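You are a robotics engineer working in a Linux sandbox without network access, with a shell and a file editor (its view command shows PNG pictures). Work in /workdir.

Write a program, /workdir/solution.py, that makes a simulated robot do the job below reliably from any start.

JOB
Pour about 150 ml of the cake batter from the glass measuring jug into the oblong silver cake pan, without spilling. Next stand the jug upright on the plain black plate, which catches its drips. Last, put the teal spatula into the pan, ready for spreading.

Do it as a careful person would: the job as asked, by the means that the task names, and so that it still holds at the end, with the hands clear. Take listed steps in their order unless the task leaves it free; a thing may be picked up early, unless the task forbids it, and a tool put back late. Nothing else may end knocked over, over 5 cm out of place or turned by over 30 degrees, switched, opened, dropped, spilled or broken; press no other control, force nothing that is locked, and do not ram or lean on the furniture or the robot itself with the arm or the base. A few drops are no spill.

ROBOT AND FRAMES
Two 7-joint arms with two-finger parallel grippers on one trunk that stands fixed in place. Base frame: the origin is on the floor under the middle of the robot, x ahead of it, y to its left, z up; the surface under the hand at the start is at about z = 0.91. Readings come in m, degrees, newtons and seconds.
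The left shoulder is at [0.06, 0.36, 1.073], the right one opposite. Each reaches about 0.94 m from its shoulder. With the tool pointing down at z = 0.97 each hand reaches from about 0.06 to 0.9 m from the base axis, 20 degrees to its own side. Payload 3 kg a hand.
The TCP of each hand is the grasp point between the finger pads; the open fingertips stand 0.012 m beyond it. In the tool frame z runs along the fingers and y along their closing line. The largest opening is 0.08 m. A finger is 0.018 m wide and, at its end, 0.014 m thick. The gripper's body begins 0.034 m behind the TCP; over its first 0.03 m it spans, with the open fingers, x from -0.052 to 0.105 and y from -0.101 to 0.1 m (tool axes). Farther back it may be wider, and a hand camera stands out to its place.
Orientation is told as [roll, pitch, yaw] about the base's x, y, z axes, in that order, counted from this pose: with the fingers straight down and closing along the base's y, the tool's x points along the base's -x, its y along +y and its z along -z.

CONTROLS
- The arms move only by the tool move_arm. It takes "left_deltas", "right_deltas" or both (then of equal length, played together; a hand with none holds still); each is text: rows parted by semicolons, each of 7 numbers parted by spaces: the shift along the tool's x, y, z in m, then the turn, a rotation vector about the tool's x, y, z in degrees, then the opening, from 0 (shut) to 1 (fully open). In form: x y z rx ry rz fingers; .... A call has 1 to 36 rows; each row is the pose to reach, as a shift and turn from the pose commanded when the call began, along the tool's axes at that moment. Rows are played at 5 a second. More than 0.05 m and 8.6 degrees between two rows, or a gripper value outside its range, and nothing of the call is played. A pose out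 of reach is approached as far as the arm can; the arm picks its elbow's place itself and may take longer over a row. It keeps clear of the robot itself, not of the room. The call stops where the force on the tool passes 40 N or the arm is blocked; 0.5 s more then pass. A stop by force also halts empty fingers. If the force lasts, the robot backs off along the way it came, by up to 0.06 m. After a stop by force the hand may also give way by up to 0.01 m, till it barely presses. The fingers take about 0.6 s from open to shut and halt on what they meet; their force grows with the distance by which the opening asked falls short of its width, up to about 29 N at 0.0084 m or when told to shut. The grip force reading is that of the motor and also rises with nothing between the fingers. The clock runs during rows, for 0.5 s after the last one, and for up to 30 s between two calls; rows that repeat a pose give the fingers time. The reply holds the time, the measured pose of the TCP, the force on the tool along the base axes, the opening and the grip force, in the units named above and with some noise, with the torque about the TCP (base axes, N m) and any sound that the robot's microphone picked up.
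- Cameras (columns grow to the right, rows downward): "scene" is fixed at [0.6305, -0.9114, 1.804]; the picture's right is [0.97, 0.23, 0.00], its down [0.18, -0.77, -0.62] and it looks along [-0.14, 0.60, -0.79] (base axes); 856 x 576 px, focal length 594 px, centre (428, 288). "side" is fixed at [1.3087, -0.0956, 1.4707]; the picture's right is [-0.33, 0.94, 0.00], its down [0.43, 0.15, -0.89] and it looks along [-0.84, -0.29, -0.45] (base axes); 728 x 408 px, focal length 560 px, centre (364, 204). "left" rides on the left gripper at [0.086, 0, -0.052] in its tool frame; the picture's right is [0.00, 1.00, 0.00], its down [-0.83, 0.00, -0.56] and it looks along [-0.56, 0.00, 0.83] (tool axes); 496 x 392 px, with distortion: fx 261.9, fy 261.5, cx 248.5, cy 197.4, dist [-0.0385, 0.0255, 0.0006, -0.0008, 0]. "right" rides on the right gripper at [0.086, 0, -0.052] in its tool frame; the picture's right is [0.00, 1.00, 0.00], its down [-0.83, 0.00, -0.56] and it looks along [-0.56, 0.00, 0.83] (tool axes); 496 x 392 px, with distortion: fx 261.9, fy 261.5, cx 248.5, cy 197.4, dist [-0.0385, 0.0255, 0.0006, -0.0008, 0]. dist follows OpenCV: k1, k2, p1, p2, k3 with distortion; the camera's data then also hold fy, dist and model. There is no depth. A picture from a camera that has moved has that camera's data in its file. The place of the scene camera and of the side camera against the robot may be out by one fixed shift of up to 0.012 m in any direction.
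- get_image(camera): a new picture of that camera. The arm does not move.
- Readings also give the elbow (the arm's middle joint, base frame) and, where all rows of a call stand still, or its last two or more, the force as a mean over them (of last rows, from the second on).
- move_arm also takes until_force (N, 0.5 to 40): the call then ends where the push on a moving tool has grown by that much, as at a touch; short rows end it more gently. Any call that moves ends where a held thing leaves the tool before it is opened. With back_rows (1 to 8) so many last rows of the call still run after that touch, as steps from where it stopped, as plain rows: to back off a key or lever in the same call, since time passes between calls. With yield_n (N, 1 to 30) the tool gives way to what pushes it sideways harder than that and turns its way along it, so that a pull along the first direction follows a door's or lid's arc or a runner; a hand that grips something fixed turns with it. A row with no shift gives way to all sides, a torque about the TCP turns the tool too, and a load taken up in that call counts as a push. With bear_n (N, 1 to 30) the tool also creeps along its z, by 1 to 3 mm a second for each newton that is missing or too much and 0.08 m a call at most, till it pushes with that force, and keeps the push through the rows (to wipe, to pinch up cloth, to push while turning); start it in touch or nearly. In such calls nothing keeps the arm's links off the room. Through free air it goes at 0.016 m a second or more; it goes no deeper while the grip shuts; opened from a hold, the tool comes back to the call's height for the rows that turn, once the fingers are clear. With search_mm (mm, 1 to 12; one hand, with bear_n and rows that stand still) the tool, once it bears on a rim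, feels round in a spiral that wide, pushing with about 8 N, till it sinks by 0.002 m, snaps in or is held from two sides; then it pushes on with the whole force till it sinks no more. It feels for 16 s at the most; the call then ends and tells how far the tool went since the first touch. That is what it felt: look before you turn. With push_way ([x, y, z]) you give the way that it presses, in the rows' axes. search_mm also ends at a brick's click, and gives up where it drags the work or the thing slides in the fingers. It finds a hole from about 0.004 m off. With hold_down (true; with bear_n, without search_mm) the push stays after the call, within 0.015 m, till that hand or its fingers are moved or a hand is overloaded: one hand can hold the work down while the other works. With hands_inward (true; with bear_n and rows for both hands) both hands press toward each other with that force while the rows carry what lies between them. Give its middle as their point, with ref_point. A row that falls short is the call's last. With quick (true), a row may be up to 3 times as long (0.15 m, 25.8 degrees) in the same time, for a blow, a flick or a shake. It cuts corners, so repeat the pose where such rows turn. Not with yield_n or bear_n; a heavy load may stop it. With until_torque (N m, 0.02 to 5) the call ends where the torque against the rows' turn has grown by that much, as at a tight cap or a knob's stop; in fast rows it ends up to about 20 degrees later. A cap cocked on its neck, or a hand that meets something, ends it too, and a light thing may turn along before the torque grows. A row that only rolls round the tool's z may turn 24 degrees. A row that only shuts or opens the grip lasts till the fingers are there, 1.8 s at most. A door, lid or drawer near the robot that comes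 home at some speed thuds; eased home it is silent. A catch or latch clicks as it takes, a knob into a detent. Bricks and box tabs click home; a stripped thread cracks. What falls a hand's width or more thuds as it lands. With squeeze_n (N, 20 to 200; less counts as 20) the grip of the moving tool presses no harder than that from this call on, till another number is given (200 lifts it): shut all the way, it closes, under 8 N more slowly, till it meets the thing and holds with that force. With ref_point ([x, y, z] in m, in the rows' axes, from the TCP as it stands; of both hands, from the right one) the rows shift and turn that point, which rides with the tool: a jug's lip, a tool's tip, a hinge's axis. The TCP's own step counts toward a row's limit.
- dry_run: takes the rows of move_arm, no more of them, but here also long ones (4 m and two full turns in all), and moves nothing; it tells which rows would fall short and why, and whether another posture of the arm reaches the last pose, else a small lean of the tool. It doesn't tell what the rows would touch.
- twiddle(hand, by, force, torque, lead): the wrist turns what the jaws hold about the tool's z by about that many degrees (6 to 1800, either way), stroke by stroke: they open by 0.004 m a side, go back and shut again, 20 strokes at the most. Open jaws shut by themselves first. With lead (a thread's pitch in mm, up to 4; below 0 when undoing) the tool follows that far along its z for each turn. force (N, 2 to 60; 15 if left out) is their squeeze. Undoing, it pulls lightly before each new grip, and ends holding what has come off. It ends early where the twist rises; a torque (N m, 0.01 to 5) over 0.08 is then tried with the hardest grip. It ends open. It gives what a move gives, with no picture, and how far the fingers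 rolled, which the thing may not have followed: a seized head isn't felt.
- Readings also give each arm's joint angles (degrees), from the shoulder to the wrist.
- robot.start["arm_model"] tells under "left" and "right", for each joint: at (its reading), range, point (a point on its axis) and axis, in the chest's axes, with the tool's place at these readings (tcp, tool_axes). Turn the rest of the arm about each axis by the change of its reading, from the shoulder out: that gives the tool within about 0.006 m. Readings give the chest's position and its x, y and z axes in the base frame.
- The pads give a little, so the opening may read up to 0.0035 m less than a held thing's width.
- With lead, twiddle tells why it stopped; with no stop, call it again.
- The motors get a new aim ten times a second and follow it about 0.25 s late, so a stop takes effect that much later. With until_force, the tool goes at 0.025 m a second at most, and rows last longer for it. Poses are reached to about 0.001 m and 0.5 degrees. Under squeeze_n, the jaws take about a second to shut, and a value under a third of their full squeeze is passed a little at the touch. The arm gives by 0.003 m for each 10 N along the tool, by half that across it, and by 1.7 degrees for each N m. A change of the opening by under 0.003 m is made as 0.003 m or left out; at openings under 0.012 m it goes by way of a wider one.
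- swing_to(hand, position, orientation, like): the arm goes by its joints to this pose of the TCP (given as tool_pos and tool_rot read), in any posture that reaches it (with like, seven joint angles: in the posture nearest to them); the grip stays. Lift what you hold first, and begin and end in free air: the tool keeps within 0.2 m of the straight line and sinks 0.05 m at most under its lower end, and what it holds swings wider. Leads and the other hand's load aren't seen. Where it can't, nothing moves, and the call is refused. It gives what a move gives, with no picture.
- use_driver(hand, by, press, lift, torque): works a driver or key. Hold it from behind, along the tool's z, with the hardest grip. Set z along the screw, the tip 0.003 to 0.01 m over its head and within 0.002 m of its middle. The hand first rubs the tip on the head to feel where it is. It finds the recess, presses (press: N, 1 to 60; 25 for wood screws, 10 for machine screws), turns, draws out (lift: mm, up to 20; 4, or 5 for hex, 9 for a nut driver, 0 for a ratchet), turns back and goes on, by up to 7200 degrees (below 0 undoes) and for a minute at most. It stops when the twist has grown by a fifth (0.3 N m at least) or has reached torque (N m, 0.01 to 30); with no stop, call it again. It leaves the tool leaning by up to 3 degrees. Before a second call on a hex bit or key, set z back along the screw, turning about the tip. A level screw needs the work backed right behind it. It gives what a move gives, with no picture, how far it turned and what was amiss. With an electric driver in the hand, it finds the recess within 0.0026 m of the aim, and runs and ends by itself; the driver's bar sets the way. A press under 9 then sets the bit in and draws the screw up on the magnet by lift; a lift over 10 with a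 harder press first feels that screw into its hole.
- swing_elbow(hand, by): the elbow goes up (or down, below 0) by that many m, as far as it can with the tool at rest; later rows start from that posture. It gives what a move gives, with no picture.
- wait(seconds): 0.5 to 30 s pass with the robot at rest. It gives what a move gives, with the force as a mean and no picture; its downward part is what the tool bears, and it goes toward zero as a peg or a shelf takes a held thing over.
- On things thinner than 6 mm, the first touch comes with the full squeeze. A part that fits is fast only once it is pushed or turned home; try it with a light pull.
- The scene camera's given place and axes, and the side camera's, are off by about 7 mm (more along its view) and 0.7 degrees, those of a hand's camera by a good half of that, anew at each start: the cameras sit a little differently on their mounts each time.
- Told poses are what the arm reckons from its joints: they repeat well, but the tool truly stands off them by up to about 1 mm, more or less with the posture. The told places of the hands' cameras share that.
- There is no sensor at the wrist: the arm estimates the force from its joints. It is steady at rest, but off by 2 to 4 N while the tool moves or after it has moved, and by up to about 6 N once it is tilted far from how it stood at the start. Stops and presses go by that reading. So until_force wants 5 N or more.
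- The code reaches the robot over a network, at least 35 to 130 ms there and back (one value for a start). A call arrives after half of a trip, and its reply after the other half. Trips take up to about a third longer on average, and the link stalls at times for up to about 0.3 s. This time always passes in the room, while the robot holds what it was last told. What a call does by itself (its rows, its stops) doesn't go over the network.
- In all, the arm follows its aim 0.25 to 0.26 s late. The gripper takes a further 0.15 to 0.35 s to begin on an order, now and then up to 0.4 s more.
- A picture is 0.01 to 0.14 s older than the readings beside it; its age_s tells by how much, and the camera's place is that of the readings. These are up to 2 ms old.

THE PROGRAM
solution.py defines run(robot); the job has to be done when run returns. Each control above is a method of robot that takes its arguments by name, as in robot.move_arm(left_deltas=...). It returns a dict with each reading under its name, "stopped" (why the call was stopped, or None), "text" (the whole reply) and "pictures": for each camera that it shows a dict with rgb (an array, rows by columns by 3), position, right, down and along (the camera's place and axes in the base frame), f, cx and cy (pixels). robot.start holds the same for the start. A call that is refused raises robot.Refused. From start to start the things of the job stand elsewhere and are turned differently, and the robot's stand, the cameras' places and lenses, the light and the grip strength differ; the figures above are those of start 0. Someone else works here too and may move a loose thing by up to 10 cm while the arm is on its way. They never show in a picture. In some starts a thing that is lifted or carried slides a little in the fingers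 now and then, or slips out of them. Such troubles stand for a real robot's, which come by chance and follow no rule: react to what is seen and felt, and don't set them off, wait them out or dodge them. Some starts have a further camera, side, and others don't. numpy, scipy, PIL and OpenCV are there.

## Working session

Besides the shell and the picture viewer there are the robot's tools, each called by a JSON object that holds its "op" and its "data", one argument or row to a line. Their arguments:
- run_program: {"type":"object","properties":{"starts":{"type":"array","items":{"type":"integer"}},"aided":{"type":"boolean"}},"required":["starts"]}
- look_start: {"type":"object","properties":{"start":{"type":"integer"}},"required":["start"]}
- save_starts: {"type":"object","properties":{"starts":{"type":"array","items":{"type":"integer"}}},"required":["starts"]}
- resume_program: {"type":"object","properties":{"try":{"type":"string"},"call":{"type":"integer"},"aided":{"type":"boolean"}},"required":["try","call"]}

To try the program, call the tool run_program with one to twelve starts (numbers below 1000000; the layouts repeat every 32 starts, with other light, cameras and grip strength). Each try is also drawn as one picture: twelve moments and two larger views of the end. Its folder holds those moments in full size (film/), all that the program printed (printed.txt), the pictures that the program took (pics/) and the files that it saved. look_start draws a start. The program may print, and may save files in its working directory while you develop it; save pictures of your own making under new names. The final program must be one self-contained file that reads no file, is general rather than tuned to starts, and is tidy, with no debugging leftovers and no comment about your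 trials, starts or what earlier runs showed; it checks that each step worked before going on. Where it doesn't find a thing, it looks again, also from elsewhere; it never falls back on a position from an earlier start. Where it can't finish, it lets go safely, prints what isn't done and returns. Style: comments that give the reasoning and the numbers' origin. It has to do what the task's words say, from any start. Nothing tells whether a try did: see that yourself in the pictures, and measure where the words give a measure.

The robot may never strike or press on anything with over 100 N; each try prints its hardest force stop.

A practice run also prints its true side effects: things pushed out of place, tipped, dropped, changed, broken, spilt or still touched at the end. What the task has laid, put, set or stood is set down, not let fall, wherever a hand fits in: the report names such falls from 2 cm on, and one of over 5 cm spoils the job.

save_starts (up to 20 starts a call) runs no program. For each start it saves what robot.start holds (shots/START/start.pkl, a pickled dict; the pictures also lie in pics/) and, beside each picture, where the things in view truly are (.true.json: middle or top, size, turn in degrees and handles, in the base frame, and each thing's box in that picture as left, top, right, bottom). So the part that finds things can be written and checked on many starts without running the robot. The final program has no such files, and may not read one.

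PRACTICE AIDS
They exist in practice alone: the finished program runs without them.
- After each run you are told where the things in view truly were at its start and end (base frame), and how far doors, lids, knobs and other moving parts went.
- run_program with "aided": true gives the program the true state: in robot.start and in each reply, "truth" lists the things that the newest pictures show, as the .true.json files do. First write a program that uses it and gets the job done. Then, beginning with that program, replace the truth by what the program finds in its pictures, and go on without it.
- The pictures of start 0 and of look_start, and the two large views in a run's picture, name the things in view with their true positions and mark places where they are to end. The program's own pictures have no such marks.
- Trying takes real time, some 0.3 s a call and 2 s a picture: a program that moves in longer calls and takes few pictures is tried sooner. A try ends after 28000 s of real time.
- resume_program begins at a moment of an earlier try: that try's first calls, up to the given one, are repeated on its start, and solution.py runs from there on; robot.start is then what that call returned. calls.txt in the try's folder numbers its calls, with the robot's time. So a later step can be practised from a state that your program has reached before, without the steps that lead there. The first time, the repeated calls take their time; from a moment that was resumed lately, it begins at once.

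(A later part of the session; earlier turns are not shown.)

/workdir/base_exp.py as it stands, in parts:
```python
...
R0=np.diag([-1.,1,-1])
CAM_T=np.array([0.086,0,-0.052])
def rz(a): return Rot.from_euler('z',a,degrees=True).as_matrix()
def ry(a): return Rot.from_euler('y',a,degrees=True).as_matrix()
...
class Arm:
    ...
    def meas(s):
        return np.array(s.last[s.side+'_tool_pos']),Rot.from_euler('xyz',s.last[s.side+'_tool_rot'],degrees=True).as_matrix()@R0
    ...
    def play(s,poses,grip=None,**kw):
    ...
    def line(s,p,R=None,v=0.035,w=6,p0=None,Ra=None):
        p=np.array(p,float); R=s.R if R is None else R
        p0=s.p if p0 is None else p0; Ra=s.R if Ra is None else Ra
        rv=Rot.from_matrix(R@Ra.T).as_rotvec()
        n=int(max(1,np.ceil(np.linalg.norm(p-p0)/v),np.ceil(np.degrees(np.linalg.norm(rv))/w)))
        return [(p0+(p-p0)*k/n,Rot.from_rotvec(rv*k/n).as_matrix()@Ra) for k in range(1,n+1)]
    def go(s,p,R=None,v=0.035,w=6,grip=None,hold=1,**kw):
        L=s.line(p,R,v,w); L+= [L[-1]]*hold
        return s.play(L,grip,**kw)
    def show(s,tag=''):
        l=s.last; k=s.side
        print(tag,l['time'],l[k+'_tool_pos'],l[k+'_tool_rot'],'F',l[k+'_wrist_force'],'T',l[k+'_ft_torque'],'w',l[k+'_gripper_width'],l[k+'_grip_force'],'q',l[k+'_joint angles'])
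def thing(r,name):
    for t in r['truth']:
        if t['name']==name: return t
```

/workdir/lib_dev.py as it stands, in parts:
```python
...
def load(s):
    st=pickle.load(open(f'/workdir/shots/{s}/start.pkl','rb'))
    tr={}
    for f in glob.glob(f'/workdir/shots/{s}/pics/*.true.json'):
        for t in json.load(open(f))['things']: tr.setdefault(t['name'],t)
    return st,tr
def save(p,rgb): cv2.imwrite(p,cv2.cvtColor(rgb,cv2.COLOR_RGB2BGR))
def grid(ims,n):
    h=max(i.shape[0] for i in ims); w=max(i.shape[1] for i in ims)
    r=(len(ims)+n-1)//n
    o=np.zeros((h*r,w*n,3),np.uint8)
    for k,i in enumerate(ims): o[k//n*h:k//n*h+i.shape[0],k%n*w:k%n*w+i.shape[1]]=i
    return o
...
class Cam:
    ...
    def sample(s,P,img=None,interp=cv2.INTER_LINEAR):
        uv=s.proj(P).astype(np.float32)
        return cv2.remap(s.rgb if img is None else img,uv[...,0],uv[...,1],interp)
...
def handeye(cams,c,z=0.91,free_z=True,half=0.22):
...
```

View /workdir/pics/a.png

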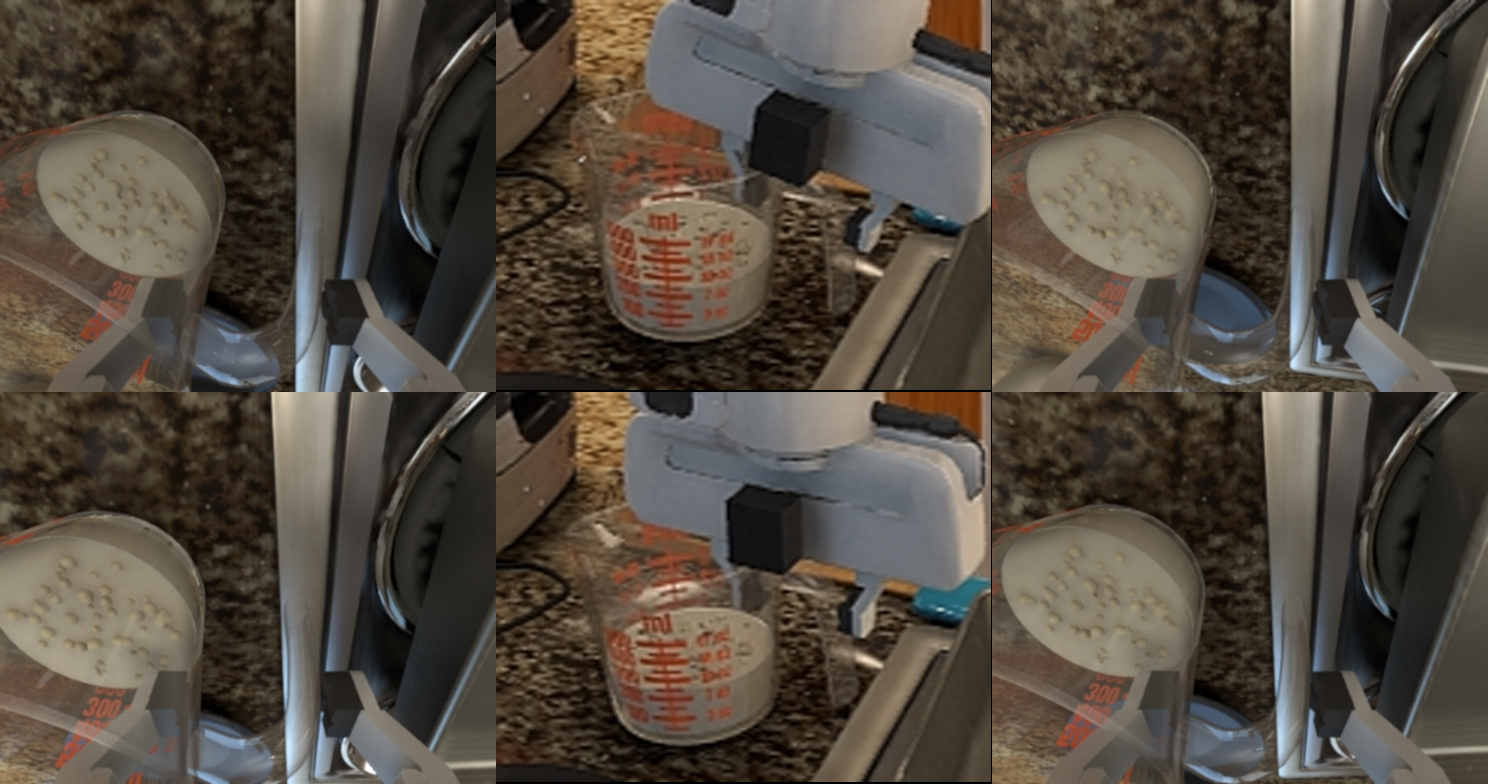

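```bash
cd /workdir; cat >> base_exp.py <<'E'
LOG=open('log.txt','w')
import builtins
def print(*a): builtins.print(*a,file=LOG,flush=True)
E
cat base_exp.py > solution.py; cat >> solution.py <<'E'
def run(robot):
    a=Arm(robot,'right'); l=Arm(robot,'left')
    out=[]
    def pic(tag,cam='right'):
        r=robot.get_image(camera=cam); out.append((tag,r,a.last)); return r
    j=thing(robot.start,'glass measuring jug'); pan=np.array(thing(robot.start,'oblong cake pan')['centre'])
    Rj=rz(j['yaw']); ax=np.r_[j['centre'][:2],0.91]+Rj@[0.0168,0,0]
    l.go([0.45,0.25,1.3])
    for yaw,pitch,d in [(-60,0,0.24),(0,-20,0.22),(0,25,0.24),(60,-10,.24),(120,0,.24),(60,0,.24)]:
        R=rz(yaw)@ry(pitch)@R0
        p=ax+[0,0,0.06]-R@np.array([-0.56,0,0.83])*d-R@CAM_T
        a.go(p,R); pic('look')
    G=ry(-12)@rz(90)@R0; g=np.array([-0.076,0,0.086])
    R=Rj@G; p=ax+Rj@g
    a.go(p-R[:,2]*0.05+[0,0,0.05],R,grip=1)
    a.go(p-R[:,2]*0.05,R)
    a.go(p,R,v=0.01); a.show('at'); pic('at')
    a.go(p,R,grip=0,hold=6); a.show('shut'); pic('shut')
    a.go(p+[0,0,0.02],R,v=0.004); a.go(p+[0,0,0.11],R,v=0.012); a.show('lift'); pic('lift')
    LIP=np.array([0.071,0,0.108])
    def pose(th):
        J=rz(-87)@ry(th); t=np.radians(th)
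        lip=np.r_[pan[:2]+[0,-0.02],0.995+max(0.0,0.108*np.cos(t)-0.025*np.sin(t))]
        return lip+J@(g-LIP),J@G
    def tilt(t0,t1,w=2.5):
        n=int(np.ceil(abs(t1-t0)/w)); a.play([pose(t) for t in np.linspace(t0,t1,n+1)[1:]]+[pose(t1)])
    a.go(*pose(0),v=0.015); a.show('over'); pic('up0'); pic('up0','side')
    for th in (45,55,60,65,70,74,78,82):
        tilt(0,th-10); tilt(th-10,th,1.0); a.show('t%d'%th); pic('t%d_0'%th); pic('t%d_0'%th,'side')
        a.last=robot.wait(seconds=8); a.show('t%d'%th); pic('t%d_8'%th); pic('t%d_8'%th,'side')
        tilt(th,0); a.last=robot.wait(seconds=1); a.show('up'); pic('up%d'%th); pic('up%d'%th,'side')
    a.go(p+[0,0,0.11],R,v=0.015); a.go(p+[0,0,0.01],R,v=0.01)
    a.go(p-[0,0,0.01],R,v=0.002,until_force=5); a.show('down'); pic('down')
    a.go(a.p,a.R,grip=1,hold=6); a.go(a.p-R[:,2]*0.08,v=0.015)
    for yaw,pitch,d in [(-60,0,0.24),(0,-20,0.22),(0,25,0.24),(60,-10,.24),(120,0,.24),(60,0,.24)]:
        R=rz(yaw)@ry(pitch)@R0
        p=ax+[0,0,0.06]-R@np.array([-0.56,0,0.83])*d-R@CAM_T
        a.go(p,R); pic('look2')
    for yaw,pitch,d in [(0,0,0.3),(0,25,0.3),(60,0,.3)]:
        R=rz(yaw)@ry(pitch)@R0
        p=pan-R@np.array([-0.56,0,0.83])*d-R@CAM_T
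        a.go(p,R); pic('pan')
    pickle.dump(out,open('views.pkl','wb'))
E
```

```text
(no output)
```

{"op": "run_program", "data": {
  "starts": [0],
  "aided": true
}}

```text
start 0: the program crashed; ended at 60 s after 37 calls; force stops 0; side effects: measuring jug tipped; measuring jug was dropped, not set down; picture: runs/005_start0/film.png
truly, at the start (base frame, m): glass measuring jug middle [0.545, -0.444, 0.965], turned -96.0 degrees; oblong cake pan middle [0.615, -0.182, 0.953], turned 93.0 degrees; side plate middle [0.738, -0.484, 0.92], turned -96.0 degrees; teal spatula middle [0.367, -0.445, 0.915], turned 89.0 degrees; hand mixer speed slider middle [0.405, -0.693, 1.065], slid to 0.0 (shut 0.0, open 0.012); beater eject button middle [0.374, -0.695, 1.064], slid to -0.0 (shut 0.0, open 0.004); hand mixer middle [0.37, -0.704, 0.985], turned 94.0 degrees
truly, at the end (base frame, m): glass measuring jug middle [0.531, -0.118, 0.981], turned -4.0 degrees; oblong cake pan middle [0.614, -0.175, 0.955], turned 93.0 degrees; side plate middle [0.738, -0.484, 0.92], turned -96.0 degrees; teal spatula middle [0.367, -0.445, 0.915], turned 89.0 degrees; milk pan middle [0.69, 0.115, 0.973], turned -135.0 degrees; far left burner knob middle [0.485, 0.319, 0.926], turned to 0.0 degrees (shut 0.0, open 200.0); far right burner knob middle [0.583, 0.319, 0.926], turned to 0.0 degrees (shut 0.0, open 200.0); near right burner knob middle [0.681, 0.319, 0.926], turned to 0.0 degrees (shut 0.0, open 200.0); oven temperature dial middle [0.305, 0.008, 0.81], turned to 0.0 degrees (shut 0.0, open 260.0)
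truly, parts that move: hand mixer speed slider slides from 0 (shut) to 12 (open) mm: 0 at the start, 0 to 0 on the way, 0 at the end; beater eject button slides from 0 (shut) to 4 (open) mm: -0 at the start, -0 to -0 on the way, -0 at the end; far left burner knob turns from 0 (shut) to 200 (open) degrees: 0 at the start, 0 to 0 on the way, 0 at the end; far right burner knob turns from 0 (shut) to 200 (open) degrees: 0 at the start, 0 to 0 on the way, 0 at the end; near right burner knob turns from 0 (shut) to 200 (open) degrees: 0 at the start, 0 to 0 on the way, 0 at the end; top peninsula drawer slides from 0 (shut) to 475 (open) mm: 0 at the start, 0 to 0 on the way, 0 at the end; oven temperature dial turns from 0 (shut) to 260 (open) degrees: 0 at the start, 0 to 0 on the way, 0 at the end; near left burner knob turns from 0 (shut) to 200 (open) degrees: 0 at the start, 0 to 0 on the way, 0 at the end
Traceback (most recent call last):
  File "solution.py", line 70, in run
    tilt(0,th-10); tilt(th-10,th,1.0); a.show('t%d'%th); pic('t%d_0'%th); pic('t%d_0'%th,'side')
    ~~~~^^^^^^^^^
  File "solution.py", line 67, in tilt
    n=int(np.ceil(abs(t1-t0)/w)); a.play([pose(t) for t in np.linspace(t0,t1,n+1)[1:]]+[pose(t1)])
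                                  ~~~~~~^^^^^^^^^^^^^^^^^^^^^^^^^^^^^^^^^^^^^^^^^^^^^^^^^^^^^^^^^^
  File "solution.py", line 19, in play
    s.last=s.robot.move_arm(**{s.side+'_deltas':';'.join(rows)},**kw)
           ~~~~~~~~~~~~~~~~^^^^^^^^^^^^^^^^^^^^^^^^^^^^^^^^^^^^^^^^^^
Refused: row 1 steps farther than a row can; nothing moved
```

```bash
cd /workdir; cut -d q -f1 runs/005_start0/log.txt; ls runs/005_start0/pics/*.png | xargs -n1 basename | tr '\n' ' '; python3 -c "
from lib_dev import *
fs=sorted(glob.glob('runs/005_start0/pics/*.png'))[-10:]
ims=[]
for f in fs:
    im=cv2.imread(f)[...,::-1]
    if 'side' in f: im=im[0:392,200:696]
    im=im.copy(); cv2.putText(im,f[-13:],(5,20),0,.7,(255,255,0),2); ims.append(im)
save('pics/a.png',grid(ims,4))
"
```

```text
at 27.7 [0.5512, -0.3853, 0.9963] [-12.0, 0.1, -5.8] F [-1.1, 0.5, 1.3] T [-0.16, -0.22, 0.0] w 0.08 0.0 
shut 30.2 [0.5513, -0.3848, 0.9966] [-11.2, 0.0, -5.8] F [-0.9, 2.2, 2.1] T [0.42, -0.01, 0.01] w 0.0547 29.0 
lift 34.7 [0.5509, -0.3849, 1.1057] [-11.8, 0.1, -5.9] F [-2.5, -0.2, -9.2] T [0.42, -0.27, -0.02] w 0.0538 26.0 
over 40.3 [0.6074, -0.0544, 1.0811] [-11.6, 0.0, 2.9] F [-1.2, 0.6, -5.9] T [0.51, -0.05, 0.01] w 0.0538 26.3 
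STOP stopped in row 11 (right hand): the held thing left the tool; the commanded pose is now the measured one
t45 47.2 [0.6087, -0.0822, 1.1426] [33.2, 0.0, 3.2] F [-1.9, -1.0, -6.8] T [0.4, -0.34, -0.16] w 0.0428 29.3 
t45 56.0 [0.6092, -0.0821, 1.1422] [33.2, 0.0, 3.2] F [-1.6, -0.2, -7.0] T [0.34, -0.19, -0.07] w 0.0428 29.0 
STOP stopped in row 9 (right hand): the held thing left the tool; the commanded pose is now the measured one
up 60.0 [0.6077, -0.0585, 1.1231] [11.8, -0.2, 2.9] F [-1.1, -0.5, -0.9] T [0.09, -0.07, -0.06] w 0.0 22.8 
000_left.png 000_right.png 000_scene.png 000_side.png 004_right.png 006_right.png 009_right.png 011_right.png 014_right.png 016_right.png 021_right.png 024_right.png 027_right.png 030_right.png 031_side.png 035_right.png 036_side.png 039_right.png 040_side.png 043_right.png 044_side.png 
```

View /workdir/pics/a.png

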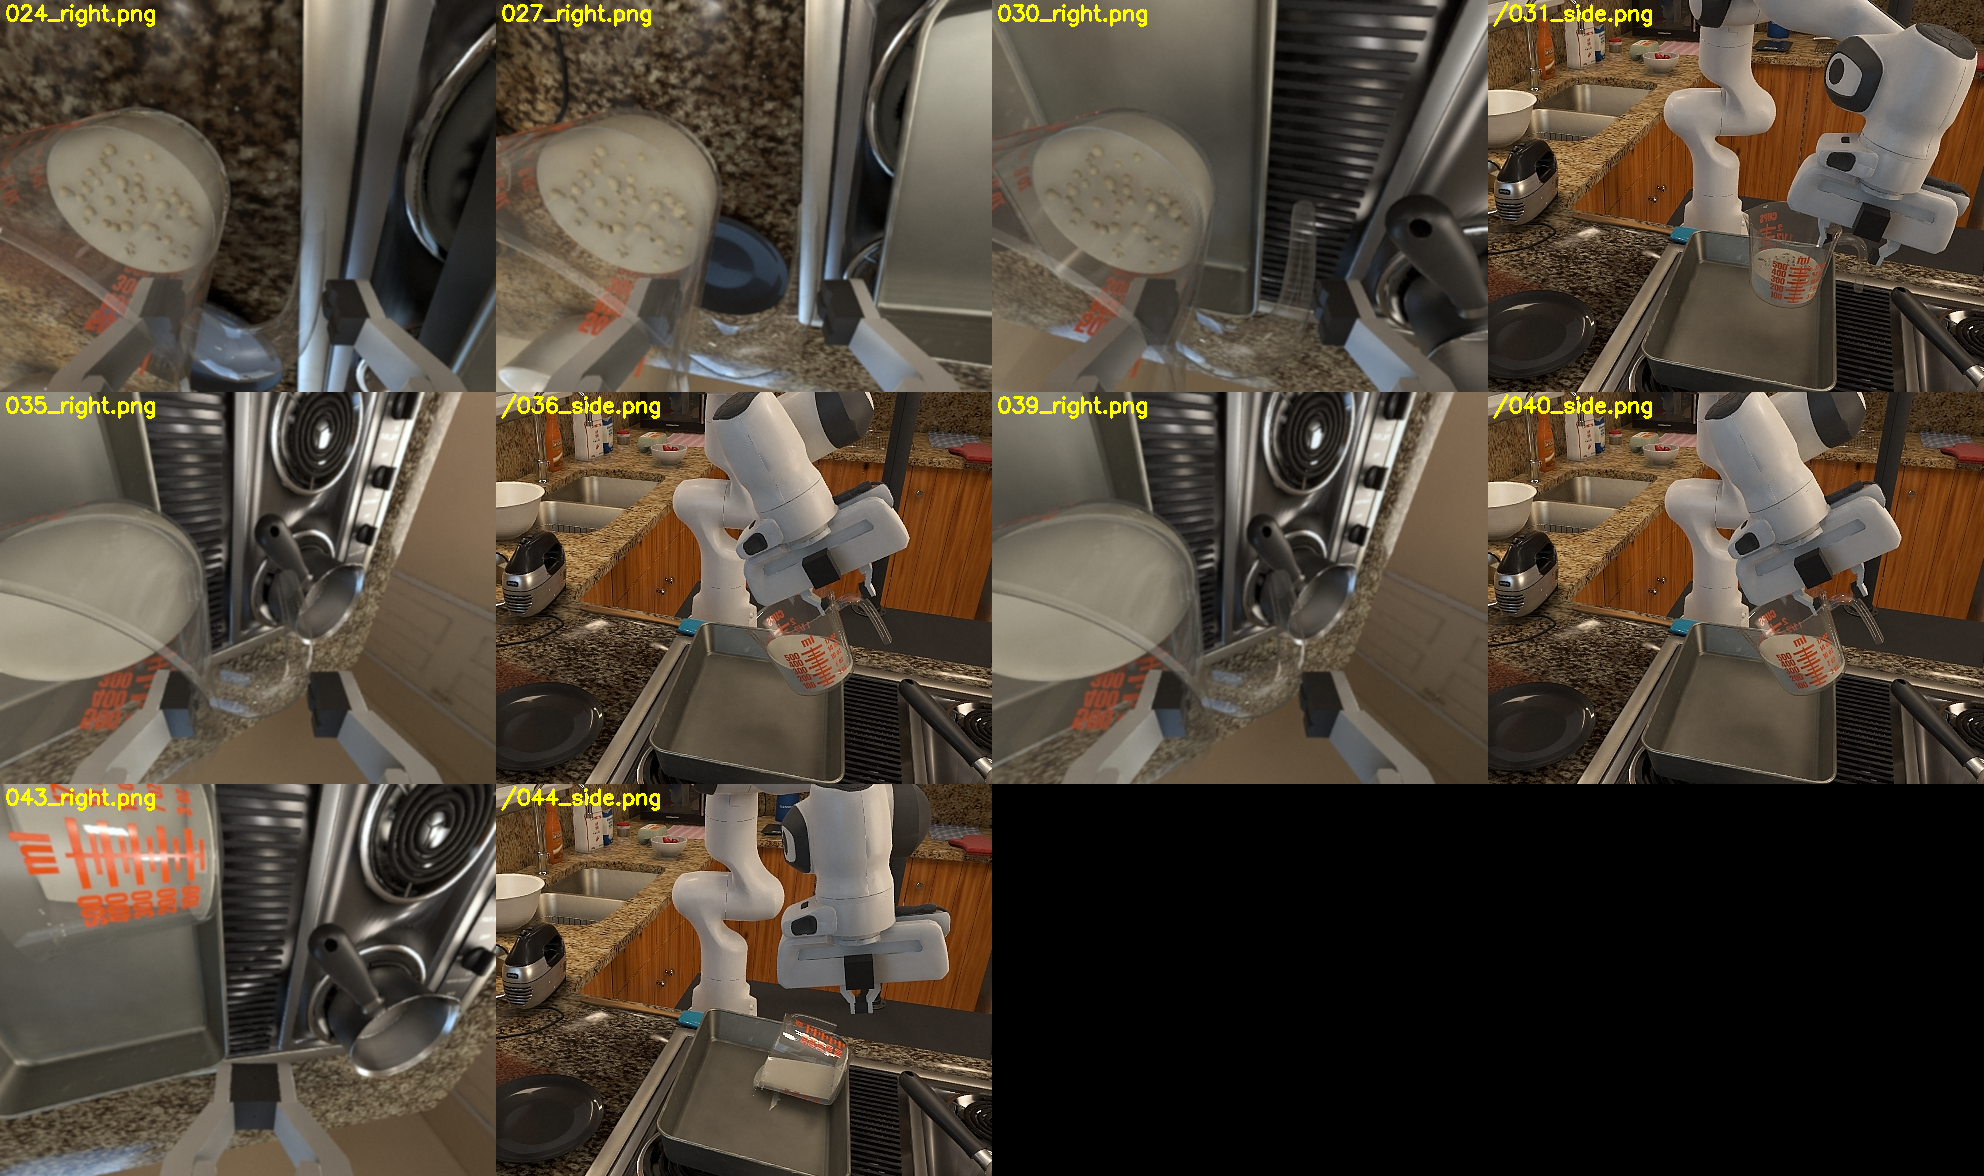

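```bash
cd /workdir; cat > m3.py <<'E'
from lib_dev import *
def pic(d,n):
    p=json.load(open(f'{d}/pics/{n}.json')); p['rgb']=cv2.imread(f'{d}/pics/{n}.png')[...,::-1].copy(); return p
d='runs/005_start0'
cams=[Cam(pic(d,n)) for n in ['004_right','006_right','009_right','011_right','014_right','016_right']]
x=handeye(cams,[0.545,-0.46],free_z=False); print(x)
CAM_T=np.array([0.086,0,-0.052])
ims=[]
for n,w in [('030_right',0.0538),('039_right',0.0428)]:
    c=Cam(pic(d,n),x[0])
    ty=c.R0[:,0]; tz=-0.5621*c.R0[:,1]+0.8271*c.R0[:,2]; tx=np.cross(ty,tz); tcp=c.p0-0.086*tx+0.052*tz
    Y,Z=np.meshgrid(np.arange(-0.06,0.06,0.0002),np.arange(-0.035,0.085,0.0002))
    im=c.sample(tcp+Y[...,None]*ty+Z[...,None]*tz,None,cv2.INTER_CUBIC); im=np.clip(im*1.6,0,255).astype(np.uint8)
    for s in (-1,1):
        X=int((0.06+s*w/2)/0.0002); cv2.line(im,(X,int(0.025/0.0002)),(X,int(0.047/0.0002)),(0,255,0),1)
    ims.append(im)
for n,c in [('031_side',(540,255)),('040_side',(545,215))]:
    ims.append(cv2.resize(cv2.getRectSubPix(pic(d,n)['rgb'],(100,100),c),None,fx=6,fy=6,interpolation=cv2.INTER_CUBIC))
save('pics/a.png',grid(ims,2))
E
python3 m3.py
```

```text
(array([-0.00083666, -0.00011784, -0.00177086,  0.00310752, -0.00393322,
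        0.00180143,  0.        ]), np.float64(0.16563882344311498), 1235)
```

View /workdir/pics/a.png

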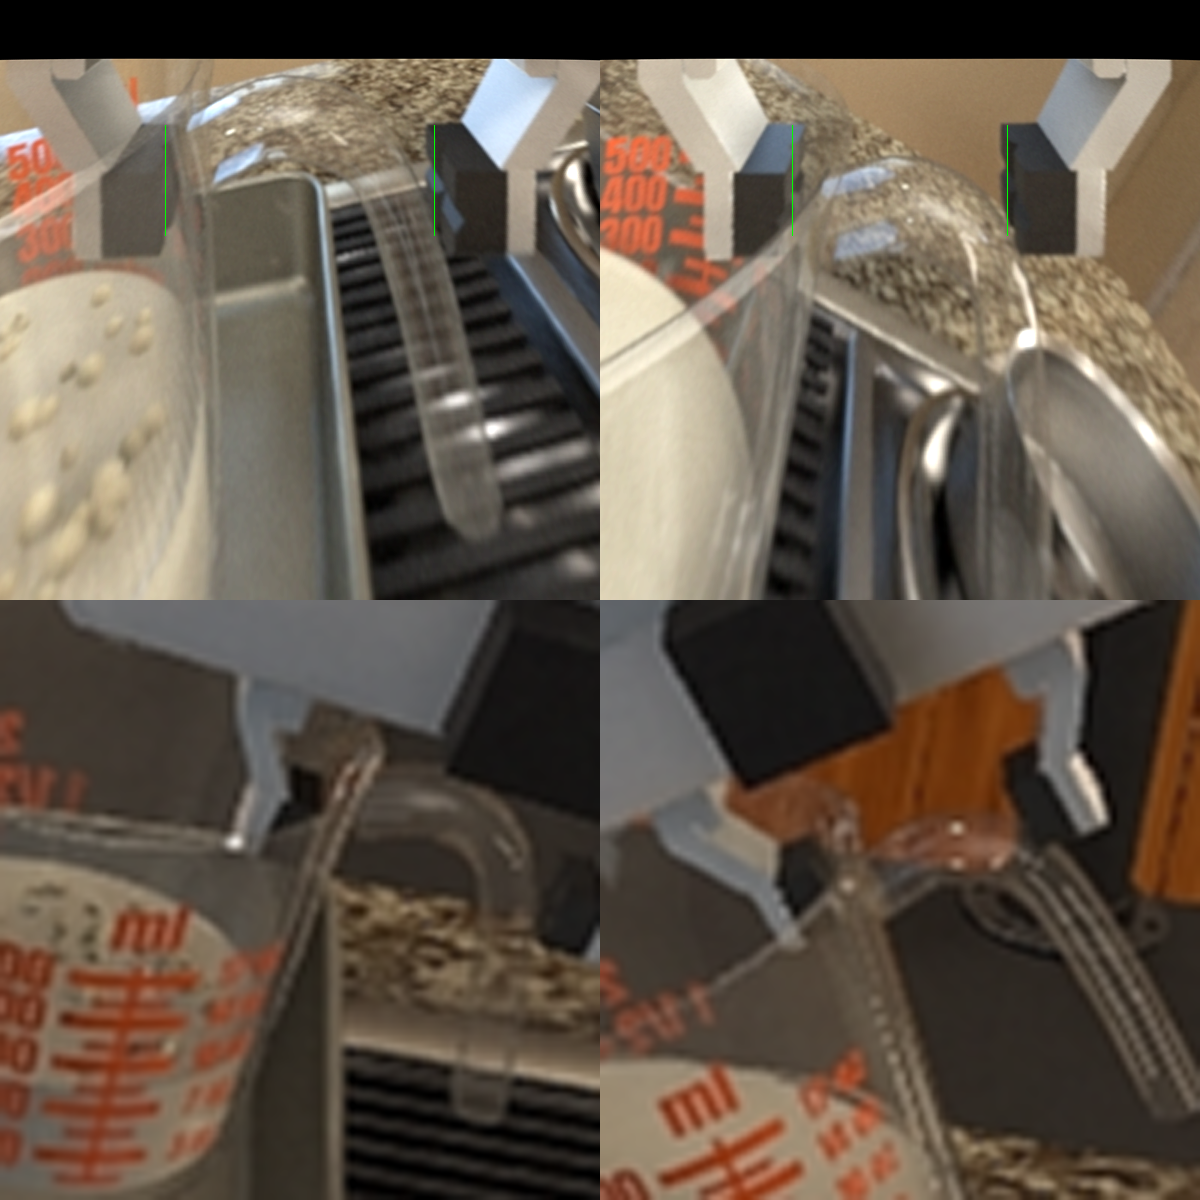

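```bash
cd /workdir; cat base_exp.py > solution.py; cat >> solution.py <<'E'
def run(robot):
    try: exp(robot)
    finally: pickle.dump(out,open('views.pkl','wb'))
out=[]
def exp(robot):
    a=Arm(robot,'right'); l=Arm(robot,'left')
    def pic(tag,cam='right'):
        r=robot.get_image(camera=cam); out.append((tag,r,a.last))
        j=thing(r,'glass measuring jug')
        if j:
            p,R=a.meas(); print('   ',tag,'in hand',np.round(R.T@(j['centre']-p)*1000,1),'tilt',j['tilt'],'hand',np.round(np.degrees(np.arcsin(R[2,1])),1),'w',a.last['right_gripper_width'],a.last['right_grip_force'],a.last['right_wrist_force'][2])
        return r
    j=thing(robot.start,'glass measuring jug'); pan=np.array(thing(robot.start,'oblong cake pan')['centre'])
    slant,z0={-96:(7,0.077),-83:(4,0.077),-91:(9.5,0.076),-89:(7,0.077)}[int(j['yaw'])]
    print(slant,z0)
    Rj=rz(j['yaw']); ax=np.r_[j['centre'][:2],0.91]+Rj@[0.0168,0,0]
    l.go([0.45,0.25,1.3])
    def looks(tag):
      for yaw,pitch,d in [(-60,-10,0.24),(0,-20,0.22),(0,25,0.24),(60,-15,.24),(120,0,.24),(60,0,.24)]:
        R=rz(yaw)@ry(pitch)@R0
        p=ax+[0,0,0.07]-R@np.array([-0.56,0,0.83])*d-R@CAM_T
        a.go(p,R); r=robot.get_image(camera='right'); out.append((tag,r,a.last))
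    looks('look')
    G=ry(-slant)@rz(90)@R0; g=np.array([-0.076,0,z0])
    R=Rj@G; p=ax+Rj@g
    a.go(p-R[:,2]*0.05+[0,0,0.05],R,grip=1)
    a.go(p-R[:,2]*0.05,R)
    a.go(p,R,v=0.01); a.show('at'); pic('at')
    a.go(p,R,grip=0,hold=6); a.show('shut'); pic('shut')
    a.go(p+[0,0,0.02],R,v=0.004); a.go(p+[0,0,0.11],R,v=0.012); pic('lift')
    LIP=np.array([0.071,0,0.108])
    def pose(th):
        J=rz(-87)@ry(th); t=np.radians(th)
        lip=np.r_[pan[:2]+[0,-0.02],0.995+max(0.0,0.108*np.cos(t)-0.025*np.sin(t))]
        return lip+J@(g-LIP),J@G
    def tilt(t0,t1,w=2.5):
        n=int(np.ceil(abs(t1-t0)/w)); r=a.play([pose(t) for t in np.linspace(t0,t1,n+1)[1:]]+[pose(t1)])
        if r['stopped']: pic('stopped'); raise SystemExit
    a.go(*pose(0),v=0.015); pic('up0')
    for th in (50,58,64,70,75,80):
        tilt(0,th-10); tilt(th-10,th,1.0); pic('t%d_0'%th)
        a.last=robot.wait(seconds=8); pic('t%d_8'%th); pic('t%d_8'%th,'side')
        tilt(th,0); a.last=robot.wait(seconds=1); pic('up%d'%th)
    a.go(p+[0,0,0.11],R,v=0.015); a.go(p+[0,0,0.02],R,v=0.01)
    a.go(p-[0,0,0.01],R,v=0.002,until_force=5); a.show('down'); pic('down')
    a.go(a.p,a.R,grip=1,hold=6); a.go(a.p-R[:,2]*0.08,v=0.015)
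    looks('look2')
    for yaw,pitch,d in [(0,0,0.3),(0,25,0.3),(60,0,.3)]:
        R=rz(yaw)@ry(pitch)@R0
        p=pan-R@np.array([-0.56,0,0.83])*d-R@CAM_T
        a.go(p,R); pic('pan')
E
```

```text
(no output)
```

{"op": "run_program", "data": {
  "starts": [0,1,3],
  "aided": true
}}

```text
start 0: the program ran to its end; ended at 232 s after 102 calls; force stops 0; side effects: none; picture: runs/006_start0/film.png
truly, at the start (base frame, m): glass measuring jug middle [0.545, -0.444, 0.965], turned -96.0 degrees; oblong cake pan middle [0.615, -0.182, 0.953], turned 93.0 degrees; side plate middle [0.738, -0.484, 0.92], turned -96.0 degrees; teal spatula middle [0.367, -0.445, 0.915], turned 89.0 degrees; hand mixer speed slider middle [0.405, -0.693, 1.065], slid to 0.0 (shut 0.0, open 0.012); beater eject button middle [0.374, -0.695, 1.064], slid to -0.0 (shut 0.0, open 0.004); hand mixer middle [0.37, -0.704, 0.985], turned 94.0 degrees
truly, at the end (base frame, m): glass measuring jug middle [0.542, -0.453, 0.965], turned -96.0 degrees; oblong cake pan middle [0.615, -0.182, 0.953], turned 93.0 degrees; side plate middle [0.738, -0.484, 0.92], turned -96.0 degrees; teal spatula middle [0.367, -0.445, 0.915], turned 89.0 degrees; far left burner knob middle [0.485, 0.319, 0.926], turned to 0.0 degrees (shut 0.0, open 200.0); far right burner knob middle [0.583, 0.319, 0.926], turned to 0.0 degrees (shut 0.0, open 200.0); near right burner knob middle [0.681, 0.319, 0.926], turned to 0.0 degrees (shut 0.0, open 200.0)
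truly, parts that move: hand mixer speed slider slides from 0 (shut) to 12 (open) mm: 0 at the start, 0 to 0 on the way, 0 at the end; beater eject button slides from 0 (shut) to 4 (open) mm: -0 at the start, -0 to -0 on the way, -0 at the end; far left burner knob turns from 0 (shut) to 200 (open) degrees: 0 at the start, 0 to 0 on the way, 0 at the end; far right burner knob turns from 0 (shut) to 200 (open) degrees: 0 at the start, 0 to 0 on the way, 0 at the end; near right burner knob turns from 0 (shut) to 200 (open) degrees: 0 at the start, 0 to 0 on the way, 0 at the end; top peninsula drawer slides from 0 (shut) to 475 (open) mm: 0 at the start, 0 to 0 on the way, 0 at the end; oven temperature dial turns from 0 (shut) to 260 (open) degrees: 0 at the start, 0 to 0 on the way, 0 at the end; near left burner knob turns from 0 (shut) to 200 (open) degrees: 0 at the start, 0 to 0 on the way, 0 at the end

start 1: the program ran to its end; ended at 239 s after 102 calls; force stops 0; side effects: none; picture: runs/006_start1/film.png
truly, at the start (base frame, m): glass measuring jug middle [0.637, -0.557, 0.965], turned -83.0 degrees; oblong cake pan middle [0.665, -0.182, 0.953], turned 93.0 degrees; side plate middle [0.868, -0.487, 0.92], turned -174.0 degrees; teal spatula middle [0.413, -0.464, 0.915], turned -93.0 degrees; beater eject button middle [0.424, -0.695, 1.064], slid to -0.0 (shut 0.0, open 0.004); hand mixer speed slider middle [0.455, -0.692, 1.065], slid to 0.0 (shut 0.0, open 0.012); hand mixer middle [0.42, -0.704, 0.985], turned 95.0 degrees
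truly, at the end (base frame, m): glass measuring jug middle [0.637, -0.555, 0.965], turned -82.0 degrees; oblong cake pan middle [0.665, -0.182, 0.953], turned 93.0 degrees; side plate middle [0.868, -0.487, 0.92], turned -174.0 degrees; teal spatula middle [0.413, -0.464, 0.915], turned -93.0 degrees; top peninsula drawer middle [0.617, -0.335, 0.777], slid to 0.0 (shut 0.0, open 0.475); far left burner knob middle [0.535, 0.319, 0.926], turned to 0.0 degrees (shut 0.0, open 200.0); far right burner knob middle [0.633, 0.319, 0.926], turned to 0.0 degrees (shut 0.0, open 200.0)
truly, parts that move: beater eject button slides from 0 (shut) to 4 (open) mm: -0 at the start, -0 to -0 on the way, -0 at the end; hand mixer speed slider slides from 0 (shut) to 12 (open) mm: 0 at the start, 0 to 0 on the way, 0 at the end; far left burner knob turns from 0 (shut) to 200 (open) degrees: 0 at the start, 0 to 0 on the way, 0 at the end; far right burner knob turns from 0 (shut) to 200 (open) degrees: 0 at the start, 0 to 0 on the way, 0 at the end; top peninsula drawer slides from 0 (shut) to 475 (open) mm: 0 at the start, 0 to 0 on the way, 0 at the end; stand mixer whisk turns from 0 (shut) to 360 (open) degrees: 0 at the start, 0 to 0 on the way, 0 at the end; second peninsula drawer slides from 0 (shut) to 475 (open) mm: 0 at the start, 0 to 0 on the way, 0 at the end; oven temperature dial turns from 0 (shut) to 260 (open) degrees: 0 at the start, 0 to 0 on the way, 0 at the end

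start 3: the program ran to its end; ended at 230 s after 102 calls; force stops 0; side effects: none; picture: runs/006_start3/film.png
truly, at the start (base frame, m): glass measuring jug middle [0.605, -0.456, 0.965], turned -91.0 degrees; oblong cake pan middle [0.665, -0.132, 0.953], turned 93.0 degrees; side plate middle [0.888, -0.506, 0.92], turned -98.0 degrees; teal spatula middle [0.417, -0.394, 0.915], turned 89.0 degrees; beater eject button middle [0.424, -0.645, 1.064], slid to -0.0 (shut 0.0, open 0.004); hand mixer speed slider middle [0.455, -0.642, 1.065], slid to 0.0 (shut 0.0, open 0.012); hand mixer middle [0.42, -0.654, 0.985], turned 95.0 degrees; measuring spoon middle [0.516, -0.728, 0.929], turned -65.0 degrees
truly, at the end (base frame, m): glass measuring jug middle [0.605, -0.462, 0.965], turned -92.0 degrees; oblong cake pan middle [0.665, -0.132, 0.953], turned 93.0 degrees; side plate middle [0.888, -0.506, 0.92], turned -98.0 degrees; teal spatula middle [0.417, -0.394, 0.915], turned 89.0 degrees; far left burner knob middle [0.535, 0.369, 0.926], turned to 0.0 degrees (shut 0.0, open 200.0); far right burner knob middle [0.633, 0.369, 0.926], turned to 0.0 degrees (shut 0.0, open 200.0)
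truly, parts that move: beater eject button slides from 0 (shut) to 4 (open) mm: -0 at the start, -0 to -0 on the way, -0 at the end; hand mixer speed slider slides from 0 (shut) to 12 (open) mm: 0 at the start, 0 to 0 on the way, 0 at the end; far left burner knob turns from 0 (shut) to 200 (open) degrees: 0 at the start, 0 to 0 on the way, 0 at the end; far right burner knob turns from 0 (shut) to 200 (open) degrees: 0 at the start, 0 to 0 on the way, 0 at the end; top peninsula drawer slides from 0 (shut) to 475 (open) mm: 0 at the start, 0 to 0 on the way, 0 at the end; stand mixer whisk turns from 0 (shut) to 360 (open) degrees: 0 at the start, 0 to 0 on the way, 0 at the end; oven temperature dial turns from 0 (shut) to 260 (open) degrees: 0 at the start, 0 to 0 on the way, 0 at the end; near right burner knob turns from 0 (shut) to 200 (open) degrees: 0 at the start, 0 to 0 on the way, 0 at the end
```

```bash
cd /workdir; for s in 0 1 3; do cut -d q -f1 runs/006_start$s/log.txt | grep -v '_0 ' | uniq -w 12| grep -v ^at | cut -c1-100; done; python3 -c "
from lib_dev import *
v=pickle.load(open('runs/006_start0/views.pkl','rb'))
ims=[]
for t,r,l in v:
    k,p=list(r['pictures'].items())[0]
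    if t in ('up0','t58_8','t64_0','t64_8','t75_8','up75','up80') :
        im=p['rgb']
        if k=='side': im=cv2.resize(im[110:372,290:620],None,fx=1.5,fy=1.5)
        im=im.copy(); cv2.putText(im,t,(5,20),0,.7,(255,255,0),2); ims.append(im)
ims+=[r['pictures']['right']['rgb'] for t,r,l in v[-3:-1]]
save('pics/a.png',grid(ims,4))
"
```

```text
7 0.077
    at in hand [  0.4 -56.2  29.1] tilt 0 hand -7.1 w 0.08 0.1 1.4
shut 30.3 [0.5514, -0.3847, 0.9868] [-7.1, 0.0, -5.9] F [-0.7, 0.1, 1.5] T [-0.15, -0.2, 0.14] w 0.0
    shut in hand [  0.2 -57.5  29.1] tilt 0 hand -7.1 w 0.0524 29.9 1.5
    lift in hand [  0.3 -57.7  28.9] tilt 0 hand -6.8 w 0.0524 28.8 -9.7
    up0 in hand [  0.1 -58.4  29. ] tilt 0 hand -6.8 w 0.0524 28.7 -6.4
    t50_8 in hand [  0.3 -57.8  28.9] tilt 50 hand 42.9 w 0.0524 29.2 -7.8
    up50 in hand [  0.9 -58.2  28.8] tilt 0 hand -6.6 w 0.0524 28.8 -7.9
    t58_8 in hand [  1.3 -57.8  33.4] tilt 56 hand 51.0 w 0.0508 29.1 -7.3
    up58 in hand [  0.8 -58.1  33.7] tilt 2 hand -6.9 w 0.0506 28.4 -7.0
    t64_8 in hand [  0.6 -58.   33.4] tilt 62 hand 57.1 w 0.0506 29.0 -7.5
    up64 in hand [  0.9 -58.3  34. ] tilt 2 hand -7.0 w 0.0506 29.1 -6.8
    t70_8 in hand [  0.6 -58.1  33.1] tilt 68 hand 62.9 w 0.0506 28.7 -6.6
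    up70 in hand [  0.7 -58.2  33.7] tilt 2 hand -6.6 w 0.0506 28.8 -6.3
    t75_8 in hand [  1.  -58.7  32.7] tilt 71 hand 68.2 w 0.0501 27.4 -7.2
    up75 in hand [  1.2 -59.2  32.6] tilt 7 hand -6.9 w 0.0499 26.1 -5.8
    t80_8 in hand [  0.8 -59.3  32.5] tilt 73 hand 73.0 w 0.0499 25.8 -7.8
    up80 in hand [  1.  -59.2  33. ] tilt 7 hand -6.9 w 0.0499 26.3 -4.6
STOP stopped in row 9 (right hand): the force on the tool changed by as much as was asked; the comma
down 201.0 [0.5507, -0.3847, 0.993] [-7.2, 0.0, -6.2] F [-1.3, -0.1, -5.3] T [0.37, -0.22, 0.17] w 0
    down in hand [  0.9 -59.1  32.7] tilt 7 hand -7.2 w 0.0499 26.0 -5.3
    pan in hand [  -8.1 -271.1  184.3] tilt 0 hand 0.2 w 0.0798 0.1 1.0
4 0.077
    at in hand [  0.  -56.7  26.3] tilt 0 hand -4.1 w 0.0799 0.2 0.2
shut 29.9 [0.6301, -0.4986, 0.9872] [-4.1, 0.0, 6.9] F [0.7, -0.3, -0.1] T [0.02, 0.09, -0.06] w 0.0
    shut in hand [  0.3 -58.1  26.4] tilt 0 hand -4.1 w 0.052 22.1 -0.1
    lift in hand [ -0.3 -57.2  30.5] tilt 3 hand -3.7 w 0.052 21.8 -7.5
    up0 in hand [ -0.2 -57.   30.7] tilt 3 hand -4.1 w 0.052 21.8 -6.6
    t50_8 in hand [ -0.2 -56.7  30.5] tilt 53 hand 45.9 w 0.052 21.9 -5.2
    up50 in hand [ -0.1 -56.9  31.2] tilt 4 hand -3.8 w 0.052 22.7 -7.5
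    t58_8 in hand [ -0.6 -57.3  31.3] tilt 61 hand 53.8 w 0.052 22.2 -3.9
    up58 in hand [ -0.3 -56.4  30.9] tilt 4 hand -3.9 w 0.052 21.5 -6.5
    t64_8 in hand [ -0.6 -56.5  30.7] tilt 67 hand 59.7 w 0.052 22.4 -2.5
    up64 in hand [ -0.3 -56.3  31. ] tilt 4 hand -3.9 w 0.052 21.6 -6.5
    t70_8 in hand [  0.1 -56.7  30.7] tilt 73 hand 65.9 w 0.052 21.9 -2.6
    up70 in hand [ -0.5 -57.   31.1] tilt 4 hand -3.9 w 0.052 22.3 -4.8
    t75_8 in hand [  0.2 -57.2  30.7] tilt 78 hand 70.9 w 0.052 21.5 -0.6
    up75 in hand [ -0.2 -56.9  30.8] tilt 4 hand -3.8 w 0.052 22.2 -5.7
    t80_8 in hand [ -0.6 -56.8  31.4] tilt 83 hand 76.0 w 0.052 21.8 -2.3
    up80 in hand [ -0.4 -56.6  31.1] tilt 3 hand -3.9 w 0.052 21.7 -4.7
STOP stopped in row 10 (right hand): the force on the tool changed by as much as was asked; the comm
down 205.9 [0.6298, -0.4981, 0.9933] [-4.8, 0.1, 6.9] F [-0.5, -1.1, -5.6] T [0.45, 0.01, -0.02] w 0
    down in hand [ -0.1 -57.   30.2] tilt 2 hand -4.8 w 0.052 22.3 -5.6
    pan in hand [ -55.1 -373.1  183.7] tilt 0 hand 0.8 w 0.0799 0.1 -0.4
9.5 0.076
    at in hand [ -0.1 -54.5  30.6] tilt 0 hand -9.3 w 0.08 0.0 1.0
shut 28.9 [0.6058, -0.3968, 0.9862] [-9.0, 0.0, -0.9] F [0.5, 3.1, 2.4] T [0.35, 0.02, -0.35] w 0.05
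    shut in hand [ -0.2 -57.1  30.5] tilt 0 hand -9.0 w 0.053 19.6 2.4
    lift in hand [  0.1 -57.6  30.8] tilt 0 hand -9.3 w 0.053 20.0 -6.6
    up0 in hand [ -0.6 -57.6  30. ] tilt 1 hand -9.4 w 0.053 19.9 -6.0
    t50_8 in hand [  0.1 -57.4  29.2] tilt 48 hand 40.3 w 0.0526 19.1 -7.4
    up50 in hand [ -0.8 -57.4  34.1] tilt 2 hand -9.5 w 0.0513 16.3 -5.7
    t58_8 in hand [ -0.8 -57.   33.8] tilt 55 hand 48.4 w 0.0513 16.0 -7.7
    up58 in hand [ -0.1 -57.4  34. ] tilt 2 hand -9.3 w 0.0513 16.1 -6.3
    t64_8 in hand [ -0.2 -57.   33.5] tilt 61 hand 54.4 w 0.0513 16.4 -7.1
    up64 in hand [  0.  -57.4  33.3] tilt 2 hand -9.2 w 0.0513 15.7 -5.5
    t70_8 in hand [ -0.1 -57.1  34. ] tilt 67 hand 60.5 w 0.0513 16.1 -7.0
    up70 in hand [ -0.7 -57.8  34.2] tilt 3 hand -9.4 w 0.0513 16.1 -4.1
    t75_8 in hand [ -0.1 -57.3  33.3] tilt 72 hand 65.6 w 0.0513 16.3 -5.7
    up75 in hand [  0.3 -58.   33.3] tilt 3 hand -9.4 w 0.0512 15.9 -4.6
    t80_8 in hand [  0.2 -57.3  33.3] tilt 77 hand 70.4 w 0.0512 16.2 -6.4
    up80 in hand [  0.  -58.1  33.2] tilt 3 hand -9.4 w 0.0512 16.0 -3.8
STOP stopped in row 11 (right hand): the force on the tool changed by as much as was asked; the comm
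down 200.0 [0.6063, -0.3968, 0.99] [-9.5, 0.0, -1.1] F [-0.8, 0.0, -4.1] T [0.34, 0.05, -0.04] w 0.0
    down in hand [  0.1 -57.4  33.9] tilt 3 hand -9.5 w 0.0512 15.8 -4.1
    pan in hand [ -21.8 -329.4  185.4] tilt 0 hand -0.1 w 0.08 0.1 0.8
```

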